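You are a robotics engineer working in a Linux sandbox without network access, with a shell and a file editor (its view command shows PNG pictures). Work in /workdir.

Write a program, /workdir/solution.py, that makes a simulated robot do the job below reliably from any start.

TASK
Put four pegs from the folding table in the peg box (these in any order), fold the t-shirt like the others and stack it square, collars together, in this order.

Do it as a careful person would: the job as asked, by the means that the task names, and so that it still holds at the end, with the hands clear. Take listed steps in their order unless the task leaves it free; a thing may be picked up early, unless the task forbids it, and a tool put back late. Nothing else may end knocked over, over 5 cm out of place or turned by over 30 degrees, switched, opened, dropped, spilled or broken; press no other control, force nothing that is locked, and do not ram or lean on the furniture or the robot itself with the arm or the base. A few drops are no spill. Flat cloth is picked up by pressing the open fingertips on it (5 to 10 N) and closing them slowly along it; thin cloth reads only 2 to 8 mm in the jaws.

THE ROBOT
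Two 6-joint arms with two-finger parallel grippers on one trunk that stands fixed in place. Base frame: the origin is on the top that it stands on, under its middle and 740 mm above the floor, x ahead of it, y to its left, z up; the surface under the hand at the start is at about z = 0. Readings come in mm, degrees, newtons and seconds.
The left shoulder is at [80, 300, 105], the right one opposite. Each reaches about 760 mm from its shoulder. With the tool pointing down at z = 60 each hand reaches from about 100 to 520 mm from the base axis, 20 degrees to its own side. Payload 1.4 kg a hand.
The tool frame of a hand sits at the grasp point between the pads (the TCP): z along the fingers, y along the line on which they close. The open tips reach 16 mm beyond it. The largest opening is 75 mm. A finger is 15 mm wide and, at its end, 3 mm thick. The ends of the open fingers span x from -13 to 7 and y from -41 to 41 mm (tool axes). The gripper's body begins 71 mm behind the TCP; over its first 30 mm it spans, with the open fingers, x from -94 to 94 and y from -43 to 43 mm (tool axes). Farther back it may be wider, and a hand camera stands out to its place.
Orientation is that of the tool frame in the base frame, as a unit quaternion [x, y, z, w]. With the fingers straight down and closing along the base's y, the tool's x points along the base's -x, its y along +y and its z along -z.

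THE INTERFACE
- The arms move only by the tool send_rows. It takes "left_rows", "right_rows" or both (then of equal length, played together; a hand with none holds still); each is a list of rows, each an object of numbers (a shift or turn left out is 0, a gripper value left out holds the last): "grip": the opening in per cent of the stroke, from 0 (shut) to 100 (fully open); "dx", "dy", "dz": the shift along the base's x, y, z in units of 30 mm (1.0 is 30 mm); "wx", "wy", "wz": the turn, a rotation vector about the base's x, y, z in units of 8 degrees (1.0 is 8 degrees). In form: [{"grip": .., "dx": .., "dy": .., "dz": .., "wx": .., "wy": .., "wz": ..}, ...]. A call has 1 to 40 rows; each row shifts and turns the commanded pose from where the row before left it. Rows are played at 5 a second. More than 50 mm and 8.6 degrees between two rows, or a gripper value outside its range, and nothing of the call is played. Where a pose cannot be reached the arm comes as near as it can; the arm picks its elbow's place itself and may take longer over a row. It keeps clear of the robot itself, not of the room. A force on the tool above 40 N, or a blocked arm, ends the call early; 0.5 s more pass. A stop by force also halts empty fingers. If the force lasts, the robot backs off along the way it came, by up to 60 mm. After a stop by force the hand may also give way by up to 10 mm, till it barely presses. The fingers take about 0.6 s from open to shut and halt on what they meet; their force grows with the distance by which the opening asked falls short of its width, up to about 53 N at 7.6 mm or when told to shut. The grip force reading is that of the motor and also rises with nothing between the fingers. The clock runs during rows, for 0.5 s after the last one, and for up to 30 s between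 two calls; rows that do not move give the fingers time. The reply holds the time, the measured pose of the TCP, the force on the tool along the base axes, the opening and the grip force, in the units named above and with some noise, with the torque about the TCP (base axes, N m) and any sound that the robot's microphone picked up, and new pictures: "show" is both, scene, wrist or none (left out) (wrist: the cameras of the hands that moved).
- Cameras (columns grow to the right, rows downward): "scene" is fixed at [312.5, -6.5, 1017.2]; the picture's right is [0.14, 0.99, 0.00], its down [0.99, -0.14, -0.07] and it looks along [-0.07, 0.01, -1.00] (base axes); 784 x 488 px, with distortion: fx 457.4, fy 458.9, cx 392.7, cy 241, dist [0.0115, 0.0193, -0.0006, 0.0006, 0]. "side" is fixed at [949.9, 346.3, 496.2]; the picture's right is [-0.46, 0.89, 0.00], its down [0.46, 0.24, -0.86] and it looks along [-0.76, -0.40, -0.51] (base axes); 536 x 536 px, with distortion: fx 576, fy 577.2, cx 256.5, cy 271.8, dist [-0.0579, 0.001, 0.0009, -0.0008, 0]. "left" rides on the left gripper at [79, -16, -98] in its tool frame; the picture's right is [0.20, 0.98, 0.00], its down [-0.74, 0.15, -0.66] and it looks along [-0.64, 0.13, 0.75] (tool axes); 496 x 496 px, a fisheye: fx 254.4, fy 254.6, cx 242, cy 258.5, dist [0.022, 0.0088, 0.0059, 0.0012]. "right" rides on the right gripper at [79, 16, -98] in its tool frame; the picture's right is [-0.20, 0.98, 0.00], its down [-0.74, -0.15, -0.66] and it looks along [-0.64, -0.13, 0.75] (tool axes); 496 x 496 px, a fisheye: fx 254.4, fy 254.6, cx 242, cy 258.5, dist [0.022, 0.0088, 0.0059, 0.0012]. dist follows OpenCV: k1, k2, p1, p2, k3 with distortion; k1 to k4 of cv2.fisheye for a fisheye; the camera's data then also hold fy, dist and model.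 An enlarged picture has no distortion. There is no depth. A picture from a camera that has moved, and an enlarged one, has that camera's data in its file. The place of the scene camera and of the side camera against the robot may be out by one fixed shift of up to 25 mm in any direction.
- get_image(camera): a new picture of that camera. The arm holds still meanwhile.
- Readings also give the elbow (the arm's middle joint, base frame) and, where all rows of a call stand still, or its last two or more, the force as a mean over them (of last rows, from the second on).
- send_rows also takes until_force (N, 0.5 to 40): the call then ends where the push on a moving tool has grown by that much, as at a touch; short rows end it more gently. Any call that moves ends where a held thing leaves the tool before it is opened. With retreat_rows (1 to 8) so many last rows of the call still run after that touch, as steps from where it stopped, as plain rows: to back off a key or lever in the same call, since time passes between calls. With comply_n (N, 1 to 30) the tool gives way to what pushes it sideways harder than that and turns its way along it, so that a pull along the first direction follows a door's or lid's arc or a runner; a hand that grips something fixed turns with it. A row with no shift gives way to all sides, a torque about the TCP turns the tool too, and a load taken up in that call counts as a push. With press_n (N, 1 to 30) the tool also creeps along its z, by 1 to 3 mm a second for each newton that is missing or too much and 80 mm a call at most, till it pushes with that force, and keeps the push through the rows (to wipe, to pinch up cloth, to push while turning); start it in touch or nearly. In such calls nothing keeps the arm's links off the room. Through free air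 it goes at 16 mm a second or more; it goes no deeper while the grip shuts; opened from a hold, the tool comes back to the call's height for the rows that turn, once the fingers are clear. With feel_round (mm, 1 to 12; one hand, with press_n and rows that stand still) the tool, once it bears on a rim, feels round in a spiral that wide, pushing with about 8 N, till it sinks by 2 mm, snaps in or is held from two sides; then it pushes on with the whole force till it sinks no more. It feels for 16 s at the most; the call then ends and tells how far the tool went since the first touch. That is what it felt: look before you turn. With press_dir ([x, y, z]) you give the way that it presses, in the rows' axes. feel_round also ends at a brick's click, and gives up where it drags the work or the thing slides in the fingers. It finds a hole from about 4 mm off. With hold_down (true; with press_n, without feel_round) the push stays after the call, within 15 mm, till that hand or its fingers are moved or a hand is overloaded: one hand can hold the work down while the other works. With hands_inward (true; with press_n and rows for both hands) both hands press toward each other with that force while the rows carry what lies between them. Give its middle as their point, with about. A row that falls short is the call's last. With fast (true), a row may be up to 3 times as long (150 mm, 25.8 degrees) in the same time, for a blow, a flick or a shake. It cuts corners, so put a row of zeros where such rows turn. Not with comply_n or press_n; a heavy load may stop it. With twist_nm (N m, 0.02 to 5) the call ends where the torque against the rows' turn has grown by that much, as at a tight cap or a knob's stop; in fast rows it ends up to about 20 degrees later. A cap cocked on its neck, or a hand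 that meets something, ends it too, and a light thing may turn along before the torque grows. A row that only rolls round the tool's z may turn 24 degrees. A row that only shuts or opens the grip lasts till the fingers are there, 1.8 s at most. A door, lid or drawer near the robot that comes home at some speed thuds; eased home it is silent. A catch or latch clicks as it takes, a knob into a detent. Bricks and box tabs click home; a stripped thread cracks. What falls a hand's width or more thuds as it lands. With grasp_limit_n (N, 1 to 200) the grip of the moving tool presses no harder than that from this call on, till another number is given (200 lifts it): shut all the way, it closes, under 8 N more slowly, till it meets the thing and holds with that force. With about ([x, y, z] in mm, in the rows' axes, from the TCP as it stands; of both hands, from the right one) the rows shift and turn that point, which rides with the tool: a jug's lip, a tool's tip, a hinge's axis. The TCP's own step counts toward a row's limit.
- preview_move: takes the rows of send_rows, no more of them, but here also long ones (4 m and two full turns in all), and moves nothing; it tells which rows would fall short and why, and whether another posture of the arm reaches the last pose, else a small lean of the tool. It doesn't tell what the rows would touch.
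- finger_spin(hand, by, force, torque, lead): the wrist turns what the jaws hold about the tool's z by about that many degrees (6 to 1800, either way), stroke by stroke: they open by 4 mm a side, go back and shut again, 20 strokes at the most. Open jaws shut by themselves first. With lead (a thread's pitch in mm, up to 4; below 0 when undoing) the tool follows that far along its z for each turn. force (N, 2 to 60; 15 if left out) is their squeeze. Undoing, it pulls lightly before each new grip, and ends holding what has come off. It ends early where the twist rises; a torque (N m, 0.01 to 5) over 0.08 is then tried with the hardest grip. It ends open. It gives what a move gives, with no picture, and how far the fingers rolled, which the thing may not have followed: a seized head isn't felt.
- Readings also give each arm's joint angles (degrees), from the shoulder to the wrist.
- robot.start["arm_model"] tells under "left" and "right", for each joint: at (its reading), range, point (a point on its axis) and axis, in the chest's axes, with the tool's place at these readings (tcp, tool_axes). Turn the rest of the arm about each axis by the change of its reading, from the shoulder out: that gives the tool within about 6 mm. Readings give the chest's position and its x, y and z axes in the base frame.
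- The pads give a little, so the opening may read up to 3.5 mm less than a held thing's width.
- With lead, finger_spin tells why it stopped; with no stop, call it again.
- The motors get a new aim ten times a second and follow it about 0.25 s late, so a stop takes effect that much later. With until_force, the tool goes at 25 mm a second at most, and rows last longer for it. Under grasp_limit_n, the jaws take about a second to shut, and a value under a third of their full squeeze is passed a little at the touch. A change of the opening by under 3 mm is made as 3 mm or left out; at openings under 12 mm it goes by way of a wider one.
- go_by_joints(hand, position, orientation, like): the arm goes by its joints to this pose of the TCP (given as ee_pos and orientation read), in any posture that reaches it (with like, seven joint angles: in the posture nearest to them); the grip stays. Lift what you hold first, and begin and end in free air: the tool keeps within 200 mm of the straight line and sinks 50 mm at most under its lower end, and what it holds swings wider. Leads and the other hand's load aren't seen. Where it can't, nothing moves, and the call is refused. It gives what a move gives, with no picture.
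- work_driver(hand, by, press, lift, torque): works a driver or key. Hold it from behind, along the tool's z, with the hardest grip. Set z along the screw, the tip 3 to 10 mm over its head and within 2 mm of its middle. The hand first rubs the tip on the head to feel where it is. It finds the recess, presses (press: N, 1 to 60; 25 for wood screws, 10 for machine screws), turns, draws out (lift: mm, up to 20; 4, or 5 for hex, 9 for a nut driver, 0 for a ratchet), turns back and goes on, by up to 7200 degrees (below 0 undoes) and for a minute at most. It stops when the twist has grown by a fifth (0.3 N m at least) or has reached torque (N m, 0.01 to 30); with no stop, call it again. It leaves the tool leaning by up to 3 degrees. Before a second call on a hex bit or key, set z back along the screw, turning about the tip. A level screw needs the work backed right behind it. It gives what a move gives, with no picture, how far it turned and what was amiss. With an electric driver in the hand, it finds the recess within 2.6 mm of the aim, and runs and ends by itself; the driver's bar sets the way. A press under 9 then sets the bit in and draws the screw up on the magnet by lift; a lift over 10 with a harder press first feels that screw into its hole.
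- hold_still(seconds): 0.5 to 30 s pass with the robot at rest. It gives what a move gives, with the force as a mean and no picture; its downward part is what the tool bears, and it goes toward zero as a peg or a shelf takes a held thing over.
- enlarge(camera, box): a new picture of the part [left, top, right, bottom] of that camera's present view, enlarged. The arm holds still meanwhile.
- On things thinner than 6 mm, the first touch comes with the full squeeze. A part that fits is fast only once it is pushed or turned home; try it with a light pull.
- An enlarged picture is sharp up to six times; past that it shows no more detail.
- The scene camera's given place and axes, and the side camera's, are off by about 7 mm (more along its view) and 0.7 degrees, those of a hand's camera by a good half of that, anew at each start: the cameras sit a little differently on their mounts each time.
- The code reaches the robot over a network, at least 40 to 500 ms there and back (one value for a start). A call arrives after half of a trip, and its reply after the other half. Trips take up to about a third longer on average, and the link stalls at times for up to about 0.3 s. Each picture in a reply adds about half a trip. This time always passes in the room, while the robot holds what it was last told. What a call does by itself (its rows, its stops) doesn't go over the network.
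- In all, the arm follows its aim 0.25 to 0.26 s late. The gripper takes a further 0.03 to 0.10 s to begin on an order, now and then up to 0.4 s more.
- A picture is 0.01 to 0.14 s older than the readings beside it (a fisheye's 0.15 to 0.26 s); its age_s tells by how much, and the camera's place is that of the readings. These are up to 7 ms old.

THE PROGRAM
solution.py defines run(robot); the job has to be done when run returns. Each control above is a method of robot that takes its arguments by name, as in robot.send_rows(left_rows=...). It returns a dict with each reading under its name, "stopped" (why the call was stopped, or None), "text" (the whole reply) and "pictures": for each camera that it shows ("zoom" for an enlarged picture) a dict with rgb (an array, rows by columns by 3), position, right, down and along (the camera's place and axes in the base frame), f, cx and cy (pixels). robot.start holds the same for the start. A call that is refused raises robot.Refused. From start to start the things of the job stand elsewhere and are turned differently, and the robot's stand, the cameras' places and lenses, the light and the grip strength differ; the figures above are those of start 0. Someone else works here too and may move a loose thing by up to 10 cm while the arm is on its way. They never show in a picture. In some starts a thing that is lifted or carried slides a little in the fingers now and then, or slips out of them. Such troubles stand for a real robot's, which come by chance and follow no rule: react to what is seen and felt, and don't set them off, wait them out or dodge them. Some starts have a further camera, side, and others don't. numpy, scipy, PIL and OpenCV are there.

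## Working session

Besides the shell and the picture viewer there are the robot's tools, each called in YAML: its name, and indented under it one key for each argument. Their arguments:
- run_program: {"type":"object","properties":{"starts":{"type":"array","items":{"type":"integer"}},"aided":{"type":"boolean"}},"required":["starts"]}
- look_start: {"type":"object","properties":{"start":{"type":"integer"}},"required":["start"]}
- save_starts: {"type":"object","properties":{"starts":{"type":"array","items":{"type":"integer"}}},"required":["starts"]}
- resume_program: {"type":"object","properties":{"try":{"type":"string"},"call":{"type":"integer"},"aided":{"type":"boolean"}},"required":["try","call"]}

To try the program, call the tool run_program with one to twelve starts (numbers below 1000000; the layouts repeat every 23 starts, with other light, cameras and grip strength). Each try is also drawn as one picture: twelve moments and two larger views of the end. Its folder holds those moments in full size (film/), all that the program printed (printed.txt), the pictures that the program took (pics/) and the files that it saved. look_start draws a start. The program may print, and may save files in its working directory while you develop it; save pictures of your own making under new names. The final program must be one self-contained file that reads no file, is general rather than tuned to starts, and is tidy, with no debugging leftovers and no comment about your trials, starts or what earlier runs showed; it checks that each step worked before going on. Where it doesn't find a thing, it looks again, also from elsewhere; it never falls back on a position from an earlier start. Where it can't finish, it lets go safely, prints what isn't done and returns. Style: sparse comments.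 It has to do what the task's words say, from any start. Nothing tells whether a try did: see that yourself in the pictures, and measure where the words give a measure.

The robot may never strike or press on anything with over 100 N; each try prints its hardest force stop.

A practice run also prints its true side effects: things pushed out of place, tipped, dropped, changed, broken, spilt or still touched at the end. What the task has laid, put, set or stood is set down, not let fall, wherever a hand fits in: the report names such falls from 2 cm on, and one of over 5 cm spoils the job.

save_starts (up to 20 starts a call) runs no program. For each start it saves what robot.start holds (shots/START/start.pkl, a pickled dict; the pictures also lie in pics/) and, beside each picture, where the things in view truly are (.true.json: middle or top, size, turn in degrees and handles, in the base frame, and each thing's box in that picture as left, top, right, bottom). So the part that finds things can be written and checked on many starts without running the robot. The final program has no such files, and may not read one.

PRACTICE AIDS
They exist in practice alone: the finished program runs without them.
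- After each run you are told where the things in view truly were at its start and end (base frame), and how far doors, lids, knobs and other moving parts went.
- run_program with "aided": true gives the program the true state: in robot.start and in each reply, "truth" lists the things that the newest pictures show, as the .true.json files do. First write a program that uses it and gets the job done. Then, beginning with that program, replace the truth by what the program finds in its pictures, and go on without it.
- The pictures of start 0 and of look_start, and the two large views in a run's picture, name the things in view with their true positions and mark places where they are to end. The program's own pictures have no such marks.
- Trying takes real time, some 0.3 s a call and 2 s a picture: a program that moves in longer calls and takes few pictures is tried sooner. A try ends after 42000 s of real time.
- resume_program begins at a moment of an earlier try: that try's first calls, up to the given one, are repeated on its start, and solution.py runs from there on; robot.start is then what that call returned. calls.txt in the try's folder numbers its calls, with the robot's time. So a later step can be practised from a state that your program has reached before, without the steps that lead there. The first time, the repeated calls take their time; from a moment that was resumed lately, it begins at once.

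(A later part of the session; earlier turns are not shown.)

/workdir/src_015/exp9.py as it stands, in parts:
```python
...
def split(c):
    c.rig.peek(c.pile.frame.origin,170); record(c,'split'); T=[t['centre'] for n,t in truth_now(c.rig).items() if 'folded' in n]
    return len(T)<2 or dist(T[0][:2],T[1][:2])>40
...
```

```bash
cd /workdir && for s in 46 48 49 52 53 59 64 67 50 54 65 68; do echo -n "$s "; grep -E "^frame" runs/017_start$s/log.txt | tr '\n' ' '; grep -E "^table" runs/017_start$s/log.txt | tail -1; done; awk '/CHECKPOINT strip/{f=1} f' runs/017_start46/log.txt | grep -v "^mask\|^strip\|^expect\|enlarge" | cut -c1-200 | head -44
```

```text
46 frame [132.0, -10.0] 0 1.55 table [-56.0, -360.0, 648.0, 644.0]
48 frame [116.0, 0.0] 0 0.0 table [-50.0, -350.0, 654.0, 654.0]
49 frame [132.0, 10.0] -10 250.83 table [-52.0, -462.0, 652.0, 542.0]
52 frame [148.0, -10.0] -15 4760.99 table [-56.0, -552.0, 648.0, 452.0]
53 frame [116.0, 0.0] 0 0.0 table [-102.0, -410.0, 602.0, 594.0]
59 frame [140.0, -20.0] -10 2403.12 table [-56.0, -558.0, 648.0, 446.0]
64 frame [108.0, 0.0] 0 1492.93 table [-158.0, -358.0, 546.0, 646.0]
67 frame [140.0, -10.0] -10 1562.16 table [-56.0, -462.0, 648.0, 542.0]
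50 frame [116.0, 0.0] 0 0.0 table [-62.0, -350.0, 942.0, 354.0]
54 frame [116.0, 0.0] 0 87.5 table [-58.0, -348.0, 946.0, 356.0]
65 frame [116.0, 0.0] 0 0.0 table [-62.0, -350.0, 942.0, 354.0]
68 frame [108.0, 0.0] 0 63.93 table [-62.0, -352.0, 942.0, 352.0]
CHECKPOINT strip 277 3125
  #278 t=403.3 +15s send_rows 19 l[111, 587, 202] w26.2 F[0, -1, -2] r[114, -592, 195] w26.2 F[0, -1, 1]
  # shirt [[158, -101, 21], [170, 6, 26], [458, -37, 8], [429, -10, 25]] [547.0, 3.0, 2.0] 0.51
try 53.67 [21.45, 32.22]
  #280 t=None +3s preview_move   every row is in reach
pinch {'left': [523.2, 69.9, 16.9, -44.5, 21.4, -21.0], 'right': [519.4, -79.8, 20.7, 45.5, 4.1, 21.2]}
  #281 t=408.4 +8s send_rows 13 l[519, 61, 77] w35.3 F[8, -4, 2] r[511, -78, 74] w35.3 F[12, 3, 3]
  #282 t=410.1 +13s send_rows 5 l[522, 63, 19] w35.3 F[2, 0, 2] r[515, -78, 18] w35.0 F[1, 1, 2]
lacking True {'left': 0.0, 'right': 2.18} {'left': [-1.1, -6.8, 1.8], 'right': [-3.9, 2.0, -3.2]}
  #283 t=411.7 +29s send_rows 5 l[519, 56, 17] w0.0 F[3, 0, 3] r[509, -69, 15] w1.9 F[5, 1, 2]
  #284 t=413.4 +27s send_rows 4 l[509, 58, 61] w25.8 F[-7, 4, -3] r[504, -68, 72] w25.8 F[-11, -4, -4]
  #285 t=417.1 +14s send_rows 15 l[114, 594, 203] w25.8 F[0, 2, 0] r[106, -589, 199] w25.8 F[-1, 0, -1]
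  # shirt [[163, -105, 22], [170, 6, 25], [460, -33, 7], [431, -7, 25]] [546.0, 7.0, 2.0] 0.52
try 53.56 [21.41, 32.15]
  #287 t=None +3s preview_move   every row is in reach
pinch {'left': [519.2, 71.8, 16.9, -43.8, 21.7, -20.8], 'right': [505.4, -78.3, 20.7, 46.2, 3.8, 21.3]}
  #288 t=422.0 +8s send_rows 13 l[515, 60, 71] w35.0 F[4, -2, 3] r[508, -78, 70] w35.0 F[-7, -2, -2]
  #289 t=423.9 +21s send_rows 6 l[519, 61, 18] w35.0 F[1, -2, 4] r[510, -78, 17] w35.0 F[5, 2, 6]
lacking True {'left': 0.0, 'right': 1.02} {'left': [-0.4, -10.7, 1.6], 'right': [4.4, 0.7, -4.0]}
  #290 t=426.0 +53s send_rows 5 l[514, 53, 19] w0.0 F[1, 0, 4] r[503, -70, 15] w3.0 F[5, 0, 1]
  #291 t=427.7 +39s send_rows 4 l[504, 56, 55] w25.8 F[-3, 2, -3] r[499, -67, 69] w26.2 F[-12, -5, -3]
  #292 t=431.4 +11s send_rows 15 l[105, 587, 201] w25.8 F[1, 7, 4] r[116, -592, 203] w26.2 F[-1, -1, 0]
  # shirt [[167, -107, 22], [171, 7, 23], [464, -32, 8], [436, -1, 23]] [551.0, 5.0, 2.0] 0.51
try 53.48 [43.02, 10.46]
  #294 t=None +3s preview_move   every row is in reach
pinch {'left': [519.8, 72.1, 19.9, -44.4, 17.3, -33.8], 'right': [492.8, -77.8, 16.9, 45.6, 8.4, 8.6]}
  #295 t=436.3 +8s send_rows 13 l[522, 73, 71] w35.0 F[-12, 2, -3] r[497, -74, 74] w35.0 F[-1, 1, -1]
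  #296 t=438.2 +25s send_rows 6 l[529, 67, 19] w35.0 F[1, 0, 3] r[495, -76, 16] w35.0 F[8, 4, 7]
lacking True {'left': 0.0, 'right': 0.0} {'left': [9.6, -4.9, -0.7], 'right': [1.8, 1.6, -1.1]}
  #297 t=440.4 +57s send_rows 5 l[524, 58, 17] w0.8 F[3, 0, 2] r[490, -69, 16] w4.2 F[2, 0, 3]
  #298 t=445.1 +128s send_rows 20 l[160, 52, 38] w0.8 F[1, 0, 2] r[191, -68, 40] w4.2 F[2, 0, 2]
turned {'left': [4.3, -6.5, 3.3], 'right': [5.7, 1.5, 6.6]}
  #299 t=446.9 +38s send_rows 6 l[134, 54, 88] w25.8 F[1, 2, -4] r[163, -70, 91] w26.2 F[0, 0, -2]
  #300 t=450.4 +17s send_rows 14 l[117, 588, 202] w25.8 F[-1, -1, -2] r[116, -590, 204] w26.2 F[1, 0, 1]
  # shirt [[138, -122, 23], [158, 17, 11], [177, -37, 16], [188, -9, 5]] [204.0, 23.0, 30.0] 0.26
packet [[220.7, -15.4], -6.09] [178.8, 207.4] 14.39 0.97 [-3.7, 0.6, 3.1]
SPOILT Spoilt('the collar is not folded over straight')
  # shirt [[138, -122, 23], [158, 17, 11], [177, -37, 16], [188, -9, 5]] [204.0, 23.0, 30.0] 0.26
stage heap True
FAILED time
  #303 t=None +1s get_image scene 
  # shirt [[138, -122, 23], [158, 17, 11], [177, -37, 16], [188, -9, 5]] [204.0, 23.0, 30.0] 0.26
END 3656.28
```

```bash
cd /workdir && tac runs/017_start52/log.txt | grep -E "^(pinch|lacking|  # shirt|  #.*send_rows 5)" | head -16 | tac | cut -c1-200; echo ....54; grep -E "^(pile|pegs|table|grain|calib)" runs/017_start54/log.txt | cut -c1-200 | tail -32; tail -22 runs/017_start54/log.txt | cut -c1-150 | grep -v "^    " 
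```

```text
lacking True {'left': 5.08, 'right': 0.0} {'left': [-0.4, -0.3, -6.1], 'right': [-0.2, -4.0, 4.1]}
  #230 t=399.8 +42s send_rows 5 l[304, 149, 51] w0.0 F[0, 0, 1] r[358, -277, 20] w2.6 F[2, 0, 10]
  # shirt [[395, -8, 2], [350, 118, 2], [380, -164, 28], [368, -292, 19]] [410.0, -237.0, 15.0] 0.41
pinch {'left': [300.9, 138.6, 64.0, 12.9, 0.0, 0.0], 'right': [352.0, -273.5, 16.0, 21.3, 0.0, 0.0]}
lacking True {'left': 5.21, 'right': 0.0} {'left': [-1.9, -2.5, -8.2], 'right': [-0.3, -2.9, 3.9]}
  #237 t=412.2 +55s send_rows 5 l[300, 137, 49] w0.0 F[0, 0, 0] r[350, -272, 20] w4.0 F[0, 1, 10]
  # shirt [[395, -9, 2], [347, 114, 2], [381, -165, 29], [362, -287, 13]] [409.0, -239.0, 13.0] 0.41
pinch {'left': [298.8, 130.4, 64.0, 10.6, 0.0, 0.0], 'right': [350.2, -268.9, 16.0, 27.1, 0.0, 0.0]}
lacking True {'left': 4.3, 'right': 0.0} {'left': [-0.6, -1.2, -9.3], 'right': [-0.0, -3.3, 3.8]}
  #244 t=423.8 +40s send_rows 5 l[298, 130, 49] w0.0 F[1, 0, 0] r[348, -269, 20] w5.9 F[-1, 0, 10]
  # shirt [[395, -10, 2], [345, 110, 2], [382, -167, 29], [359, -297, 11]] [411.0, -241.0, 13.0] 0.4
pinch {'left': [295.9, 121.1, 64.0, 15.4, 0.0, 0.0], 'right': [346.9, -270.1, 16.0, 30.1, 0.0, 0.0]}
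lacking True {'left': 0.0, 'right': 0.0} {'left': [0.1, -0.2, -2.0], 'right': [-1.8, -2.0, 3.4]}
  #251 t=435.6 +48s send_rows 5 l[296, 120, 59] w0.0 F[0, 0, 0] r[343, -269, 19] w6.6 F[-1, 2, 13]
  # shirt [[395, -11, 2], [342, 107, 2], [383, -169, 29], [359, -302, 7]] [413.0, -243.0, 12.0] 0.4
  # shirt [[395, -11, 2], [342, 107, 2], [383, -169, 29], [359, -302, 7]] [413.0, -243.0, 12.0] 0.4
....54
table [-80.0, -346.0, 924.0, 358.0]
grain left 0 121
grain left 1 72
grain left 2 102
grain left 3 114
grain left 4 71
grain left 5 None
grain right 0 150
grain right 1 80
grain right 2 None
grain right 3 105
grain right 4 81
grain right 5 116
calibration [22.5, -3.1, -19.0, -0.4, 0.2, 0.0] [0.4, -0.2, 0.2, 0.5, 0.9, -1.8, 0.7, 0.1, 0.1, -1.5, 3.2, -4.8, -0.3, -0.3, -0.0, 2.2, -1.9, 2.5] [-0.2, -0.4, -0.8, -0.6, -2.2, -0.6, 0.6, 0.0, 0.1, 0
table [-58.0, -348.0, 946.0, 356.0]
pile [703.0, -81.9] [[705.8, -78.0], 61.44, 217.65, 178.44]
pegs 0 [[177.6, 37.5], 23.5] [[[176.5, -119.4], 52.49], [[225.8, 241.7], 73.42], [[302.1, -253.5], 157.53]]
pegs 1 [[177.7, 37.7], 23.42] [[[225.8, 241.7], 73.42], [[302.3, -253.6], 157.78]]
pegs 2 [[177.0, 37.2], 23.44] [[[302.5, -253.6], 157.64]]
pegs 3 [[177.2, 37.2], 23.49] []
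  File "solution.py", line 1524, in spread
  File "solution.py", line 2014, in g
  File "solution.py", line 1495, in open_further
  File "solution.py", line 1437, in lay_line
  File "solution.py", line 1356, in choose
  File "solution.py", line 1346, in shortlist
  File "solution.py", line 822, in headroom
TypeError: Value after * must be an iterable, not NoneType
```

```bash
cd /workdir && cat > tmp/pl.py <<'E'
import sys,re,ast,math
run=sys.argv[1]
for s in eval(sys.argv[2]):
    print('==',s); t=0
    for l in open(f'/workdir/runs/{run}_start{s}/log.txt'):
        m=re.match(r'  #\d+ t=\S+ \+(\d+)s (\w+)',l)
        if m: t+=int(m[1]); 
        if l.startswith('push '):
            w=l.split(' ',6); v=ast.literal_eval('['+w[6].strip().replace('] [','], [')+']')
            print(f' {w[1][0]} side{w[2]} sl{w[3]} t{float(w[4]):.0f} L{w[5]}',[round(x) for x in v[0][0]],round(v[0][1]),'->',[round(x) for x in v[1][0]],round(v[1][1]),'lean',round(math.hypot(*v[2][4:])),end=''); t=0
        elif l.startswith('floor'): print(' fl',l.split()[1],end='')
        elif l.startswith('pushed'): print(' end',l.split()[-1],end='')
        elif l.startswith('TRUTH pile'):
            v=ast.literal_eval('['+l[11:].strip().replace('] [','], [')+']'); T={k[0]:k for k in v[1]}
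            r=''
            if 'y' in T: r=f" err {v[0][0][0]-T['y'][1][0]:.0f},{v[0][0][1]-T['y'][1][1]:.0f},{(v[0][1]-T['y'][2]+90)%180-90:.0f}"
            if 'y' in T and 'r' in T:
                a=math.radians(T['y'][2]); dx,dy=T['r'][1][0]-T['y'][1][0],T['r'][1][1]-T['y'][1][1]
                r+=f" red {dx*math.cos(a)+dy*math.sin(a):.0f},{-dx*math.sin(a)+dy*math.cos(a):.0f},{T['r'][2]-T['y'][2]:.0f}"
            print(' =>',[round(x) for x in v[0][0]],round(v[0][1]),r,f'{t}s',end='')
        elif l.startswith('left ') and l[5]!='f': print(' left',l.split()[1])
    print()
E
python3 tmp/pl.py 017 '(48,53,59,64,50,65)'
```

```text
== 48
 => [492, 453] -2  err 2,2,1 red -10,12,-3 2277s left 248.54
 l side90.0 sl15.0 t16 L55.0 [492, 453] -2 -> [473, 504] 14 lean 22 fl 2.72 end -0.44 => [490, 498] 23  err -0,1,2 red -11,7,-2 37s left 331.24
 l side90.0 sl15.0 t-4 L25.0 [490, 498] 23 -> [475, 518] 19 lean 22 fl -0.47 end -0.21 => [488, 503] 23  err -0,1,1 red -11,8,-2 36s left 335.9
 l side90.0 sl15.0 t-8 L25.0 [488, 503] 23 -> [473, 524] 16 lean 22 fl -0.28 end 0.54 => [482, 512] 21  err -1,2,1 red -12,6,-3 31s left 336.54
 l side270.0 sl-15.0 t16 L55.0 [482, 512] 21 -> [496, 459] 38 lean 35 fl -1.35 end -0.44 => [493, 463] 37  err -0,1,2 red -7,10,-2 32s left 327.8
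 l side90.0 sl15.0 t0 L55.0 [493, 463] 37 -> [450, 497] 37 lean 35 fl -2.55 end -0.18 => [468, 494] 45  err -1,-0,1 red -7,9,-3 28s left 352.63
 l side270.0 sl-15.0 t-14 L95.0 [468, 494] 45 -> [505, 406] 31 lean 35 fl 1.03 end -0.67 => [502, 418] 22  33s left 273.44
 l side270.0 sl0.0 t-28 L95.0 [502, 418] 22 -> [515, 324] -6 lean 22 fl -1.09 end -1.27 => [512, 324] -9  37s left 149.69
 l side270.0 sl0.0 t-22 L145.0 [512, 324] -9 -> [462, 188] -31 lean 33 fl -2.33 end -1.69 => [456, 189] -35  34s left -9.34
 => [456, 188] -35  115s left 243.86
 l side90.0 sl15.0 t28 L95.0 [456, 188] -35 -> [466, 283] -7 lean 22 fl 3.66 end 0.13 => [482, 257] 1  35s left 172.61
 l side90.0 sl-15.0 t0 L55.0 [482, 257] 1 -> [495, 310] 1 lean 22 fl 2.31 end 1.0 => [485, 292] -1  28s left 137.51
 l side90.0 sl0.0 t0 L145.0 [485, 292] -1 -> [486, 437] -1 lean 22 fl 2.78 end 0.48 => [476, 419] 12  err 1,2,1 red -15,3,-2 34s left 16.49
 l side0.0 sl15.0 t-8 L25.0 [476, 419] 12 -> [499, 428] 5 lean 22 fl 8.22 end 2.54 => [498, 429] 7  err 0,1,1 red -15,5,-2 22s left -0.01
 => [498, 429] 7  657s left -0.09

== 53
 => [415, 447] 1  err -1,0,1 red -11,8,-2 2782s left 204.77
 l side270.0 sl15.0 t16 L55.0 [415, 447] 1 -> [438, 397] 18 lean 30 fl 7.5 end 7.4 => [435, 395] 18  err 0,1,1 red -13,2,-3 24s left 205.27
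 l side270.0 sl15.0 t-14 L95.0 [435, 395] 18 -> [476, 309] 4 lean 8 fl 8.38 end 4.0 => [473, 313] 1  err 4,-1,2 red -11,6,-2 70s left 132.45
 l side270.0 sl-15.0 t-44 L145.0 [473, 313] 1 -> [387, 196] -43 lean 35 fl 0.48 end -0.79 => [395, 217] -49  37s left 26.79
 l side0.0 sl-15.0 t8 L55.0 [395, 217] -49 -> [422, 169] -41 lean 35 fl 4.08 end 2.86 => [425, 170] -42  26s left -11.37
 => [425, 170] -41  130s left 253.46
 l side90.0 sl15.0 t44 L145.0 [425, 170] -41 -> [436, 314] 2 lean 22 fl 4.27 end 1.74 => [447, 298] 16  53s left 128.02
 l side90.0 sl0.0 t0 L55.0 [447, 298] 16 -> [432, 351] 16 lean 20 fl 2.52 end 4.08 => [433, 342] 20  err -0,1,1 red -13,2,-1 30s left 82.73
 l side90.0 sl0.0 t-14 L95.0 [433, 342] 20 -> [411, 434] 6 lean 31 fl 3.64 end -0.42 => [411, 421] 7  err -1,1,2 red -15,1,-1 31s left 3.1
 l side90.0 sl0.0 t-4 L25.0 [411, 421] 7 -> [409, 446] 3 lean 22 fl 7.65 end 3.62 => [410, 431] 5  err 0,1,1 red -14,2,-2 31s left -5.69
 => [410, 430] 5  err 0,0,1 red -14,2,-2 399s left -5.58

== 59
 => [357, 298] -12  err 9,0,2 red -2,29,2 2569s left 52.35
 l side270.0 sl15.0 t0 L145.0 [357, 298] -12 -> [364, 154] -12 lean 22 fl 3.97 end 0.39 => [332, 145] -10  36s left 85.93
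 l side0.0 sl15.0 t-14 L95.0 [332, 145] -10 -> [427, 142] -24 lean 35 fl 5.68 end 9.71 => [332, 145] -10  30s left 86.06
 l side0.0 sl15.0 t-14 L95.0 [332, 145] -10 -> [427, 142] -24 lean 35 fl 6.06 end 8.21 => [332, 145] -10  29s left 86.04
 l side0.0 sl15.0 t-14 L95.0 [332, 145] -10 -> [427, 142] -24 lean 35 fl 6.03 end 7.94 => [332, 145] -10  29s left 86.12
 l side0.0 sl15.0 t-14 L95.0 [332, 145] -10 -> [427, 142] -24 lean 35 fl 6.25 end 7.64 => [332, 145] -9  27s left 86.17
 l side0.0 sl15.0 t-14 L95.0 [332, 145] -9 -> [427, 142] -24 lean 35 fl 6.09 end 6.98 => [358, 148] -10  32s left 62.06
 r side0.0 sl15.0 t-14 L95.0 [358, 148] -10 -> [453, 144] -25 lean 22 fl 6.27 end 3.04 => [441, 147] -14  40s left -13.09
 => [440, 147] -14  153s left 103.39
 l side270.0 sl-15.0 t16 L55.0 [440, 147] -14 -> [421, 96] 3 lean 22 fl 2.6 end -0.81 => [429, 83] -2  36s left 158.38
 r side90.0 sl15.0 t4 L25.0 [429, 83] -2 -> [423, 107] 1 lean 22 fl 0.34 end 0.05 => [428, 85] -2  35s left 155.96
 r side90.0 sl15.0 t4 L25.0 [428, 85] -2 -> [422, 109] 2 lean 22 fl 0.4 end -0.01 => [428, 87] -1  36s left 154.29
 r side90.0 sl0.0 t4 L25.0 [428, 87] -1 -> [427, 112] 3 lean 22 fl 1.14 end 0.67 => [428, 90] 0  35s left 151.32
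 r side90.0 sl15.0 t0 L25.0 [428, 90] 0 -> [422, 114] 0 lean 22 fl 0.94 end 0.78 => [427, 96] 0  31s left 145.34
 r side90.0 sl15.0 t0 L145.0 [427, 96] 0 -> [388, 236] 0 lean 35 fl -0.34 end 3.87 => [420, 141] 4  32s left 99.78
 l side90.0 sl15.0 t0 L95.0 [420, 141] 4 -> [389, 231] 4 lean 28 fl -2.05 end 0.12 => [408, 218] 10  36s left 25.58
 r side90.0 sl15.0 t-8 L55.0 [408, 218] 10 -> [388, 270] 2 lean 29 fl -0.29 end 0.19 => [396, 249] 6  38s left -3.57
 => [396, 249] 6  405s left -3.48

== 64
 => [316, 371] 3  err 2,-3,1 red -12,7,-2 2721s left 93.52
 l side270.0 sl15.0 t0 L145.0 [316, 371] 3 -> [362, 233] 3 lean 22 fl 6.04 end 1.42 => [324, 240] 5  err -1,2,2 red -12,5,-2 204s left 126.46
 l side270.0 sl15.0 t16 L55.0 [324, 240] 5 -> [350, 192] 21 lean 35 fl 5.75 end 1.43 => [342, 200] 25  237s left 88.28
 l side270.0 sl15.0 t-22 L145.0 [342, 200] 25 -> [411, 73] 3 lean 22 fl 4.23 end 2.69 => [378, 80] 5  267s left 21.94
 r side0.0 sl-15.0 t0 L25.0 [378, 80] 5 -> [402, 76] 5 lean 35 fl 6.56 end 5.45 => [382, 79] 6  221s left 17.76
 r side0.0 sl-15.0 t-4 L25.0 [382, 79] 6 -> [406, 74] 2 lean 22 fl 8.04 end 6.96 => [402, 82] -2  211s left 8.2
 l side270.0 sl0.0 t8 L25.0 [402, 82] -2 -> [402, 58] 5 lean 22 fl 4.96 end 0.94 => [400, 65] 7  150s left 1.34
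 => [400, 65] 6  507s left 293.9
 r side90.0 sl0.0 t0 L145.0 [400, 65] 6 -> [384, 209] 6 lean 22 fl 3.73 end 3.98 => [379, 194] 17  168s left 163.97
 r side90.0 sl0.0 t0 L95.0 [379, 194] 17 -> [351, 285] 17 lean 22 fl 3.55 end 3.73 => [349, 278] 28  err 0,2,1 red -8,8,-2 183s left 75.22
 l side90.0 sl0.0 t-28 L95.0 [349, 278] 28 -> [326, 370] 0 lean 22 fl 4.35 end 2.12 => [329, 356] 1  err 3,-3,2 red -10,8,-3 217s left -3.9
 => [329, 356] 1  err 3,-3,2 red -10,8,-3 327s left -3.49

== 50
 => [678, -125] -109  2218s left 225.41
 l side0.0 sl0.0 t16 L55.0 [678, -125] -109 -> [668, -179] -92 lean 62 fl -4.87 end -3.87 => [666, -176] -93  46s left 262.62
 r side180.0 sl15.0 t22 L145.0 [666, -176] -93 -> [611, -42] -72 lean 47 fl -6.11 end -4.45 => [656, -115] -81  36s left 222.44
 r side180.0 sl15.0 t22 L145.0 [656, -115] -81 -> [574, 4] -59 lean 49 fl -5.52 end -5.34 => [588, -5] -63  44s left 107.83
 r side180.0 sl0.0 t22 L145.0 [588, -5] -63 -> [500, 110] -42 lean 53 fl -5.96 end -4.16 => [509, 103] -46  43s left 0.99
 => [509, 103] -46  163s left 262.91
 l side0.0 sl0.0 t-14 L95.0 [509, 103] -46 -> [565, 26] -61 lean 22 fl 6.87 end -1.07 => [571, 32] -58  33s left 168.6
 l side0.0 sl-15.0 t-22 L145.0 [571, 32] -58 -> [585, -113] -80 lean 22 fl -1.87 end -3.89 => [606, -116] -87  41s left 51.34
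 r side90.0 sl0.0 t-8 L55.0 [606, -116] -87 -> [661, -118] -96 lean 22 fl -0.92 end -2.86 => [638, -118] -94  32s left 20.0
 r side90.0 sl0.0 t-16 L55.0 [638, -118] -94 -> [692, -129] -110 lean 35 fl -0.51 end -3.37 => [678, -125] -110  30s left -19.43
 => [678, -125] -110  917s left -19.5

== 65
 => [720, -133] -77  err 0,-0,2 red -14,2,-2 2645s left 286.29
 r side180.0 sl0.0 t-14 L95.0 [720, -133] -77 -> [710, -39] -91 lean 56 fl -6.67 end -5.54 => [704, -56] -87  err -6,1,2 red -6,7,-2 59s left 226.0
 l side0.0 sl-15.0 t0 L95.0 [704, -56] -87 -> [685, -149] -87 lean 54 fl -6.02 end -5.54 => [695, -137] -85  err -3,-0,2 red -8,6,-2 53s left 264.9
 r side180.0 sl15.0 t0 L95.0 [695, -137] -85 -> [663, -48] -85 lean 54 fl -6.64 end -5.85 => [680, -63] -80  err -2,-1,2 red -9,3,-3 42s left 212.19
 l side0.0 sl-15.0 t0 L55.0 [680, -63] -80 -> [675, -118] -80 lean 55 fl -5.65 end -5.13 => [675, -107] -81  err -4,1,1 red -9,3,-3 60s left 232.78
 r side180.0 sl15.0 t22 L145.0 [675, -107] -81 -> [591, 11] -59 lean 54 fl -6.53 end -5.33 => [608, 1] -61  35s left 121.2
 r side180.0 sl0.0 t22 L145.0 [608, 1] -61 -> [515, 113] -40 lean 47 fl -5.3 end -4.9 => [528, 102] -41  43s left 1.67
 => [528, 102] -40  548s left 277.37
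 l side0.0 sl-15.0 t0 L145.0 [528, 102] -40 -> [611, -17] -40 lean 35 fl 5.64 end -1.48 => [604, -12] -46  39s left 141.12
 l side0.0 sl0.0 t-22 L145.0 [604, -12] -46 -> [683, -134] -68 lean 35 fl -0.87 end -4.62 => [682, -124] -68  err -3,1,1 red -3,6,-3 50s left 11.92
 r side90.0 sl-15.0 t-8 L25.0 [682, -124] -68 -> [707, -123] -75 lean 22 fl -2.63 end -4.34 => [694, -124] -72  err -3,0,2 red -5,0,-1 43s left 0.86
 r side90.0 sl-15.0 t0 L25.0 [694, -124] -72 -> [719, -123] -72 lean 22 fl -3.32 end -4.33 => [702, -123] -73  err -3,0,2 red -5,0,-1 37s left -6.2
 => [704, -125] -73  err -1,-2,2 red -5,0,-1 64s left -8.5
```

```bash
cd /workdir && ls && wc -l src/*.py && cat build.sh && ls runs | tail -30 && df -h . | tail -1
```

```text
__pycache__
build.sh
old
pics
runs
shots
sim
solution.py
src
src_009
src_010
src_011
src_015
src_016
start0
tmp
   256 src/a_kin.py
   186 src/b_rig.py
   208 src/c_view.py
   147 src/d_things.py
    71 src/devlog.py
   308 src/e_pegs.py
    37 src/exp10.py
    14 src/exp5.py
    51 src/exp6.py
    62 src/exp7.py
    59 src/exp8.py
    33 src/exp9.py
   129 src/f_shirt.py
   307 src/g_cloth.py
   115 src/h_fold.py
   187 src/i_pile.py
   112 src/j_stack.py
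  2282 total
#!/bin/bash
# usage: build.sh expN  |  build.sh final
cd /workdir
if [ "$1" = final ]; then cat src/[a-j]_*.py src/z_run.py | grep -v '# dev$' > solution.py
else cat src/[a-j]_*.py src/devlog.py src/$1.py > solution.py; fi
python3 -m py_compile solution.py && wc -l solution.py
015_start31
015_start34
015_start4
015_start42
015_start45
015_start8
016_start0
016_start10
016_start11
016_start13
016_start18
016_start19
016_start2
016_start20
016_start22
016_start4
016_start7
016_start8
017_start46
017_start48
017_start49
017_start50
017_start52
017_start53
017_start54
017_start59
017_start64
017_start65
017_start67
017_start68
/dev/vda        252G  3.8G   78G   5% /
```

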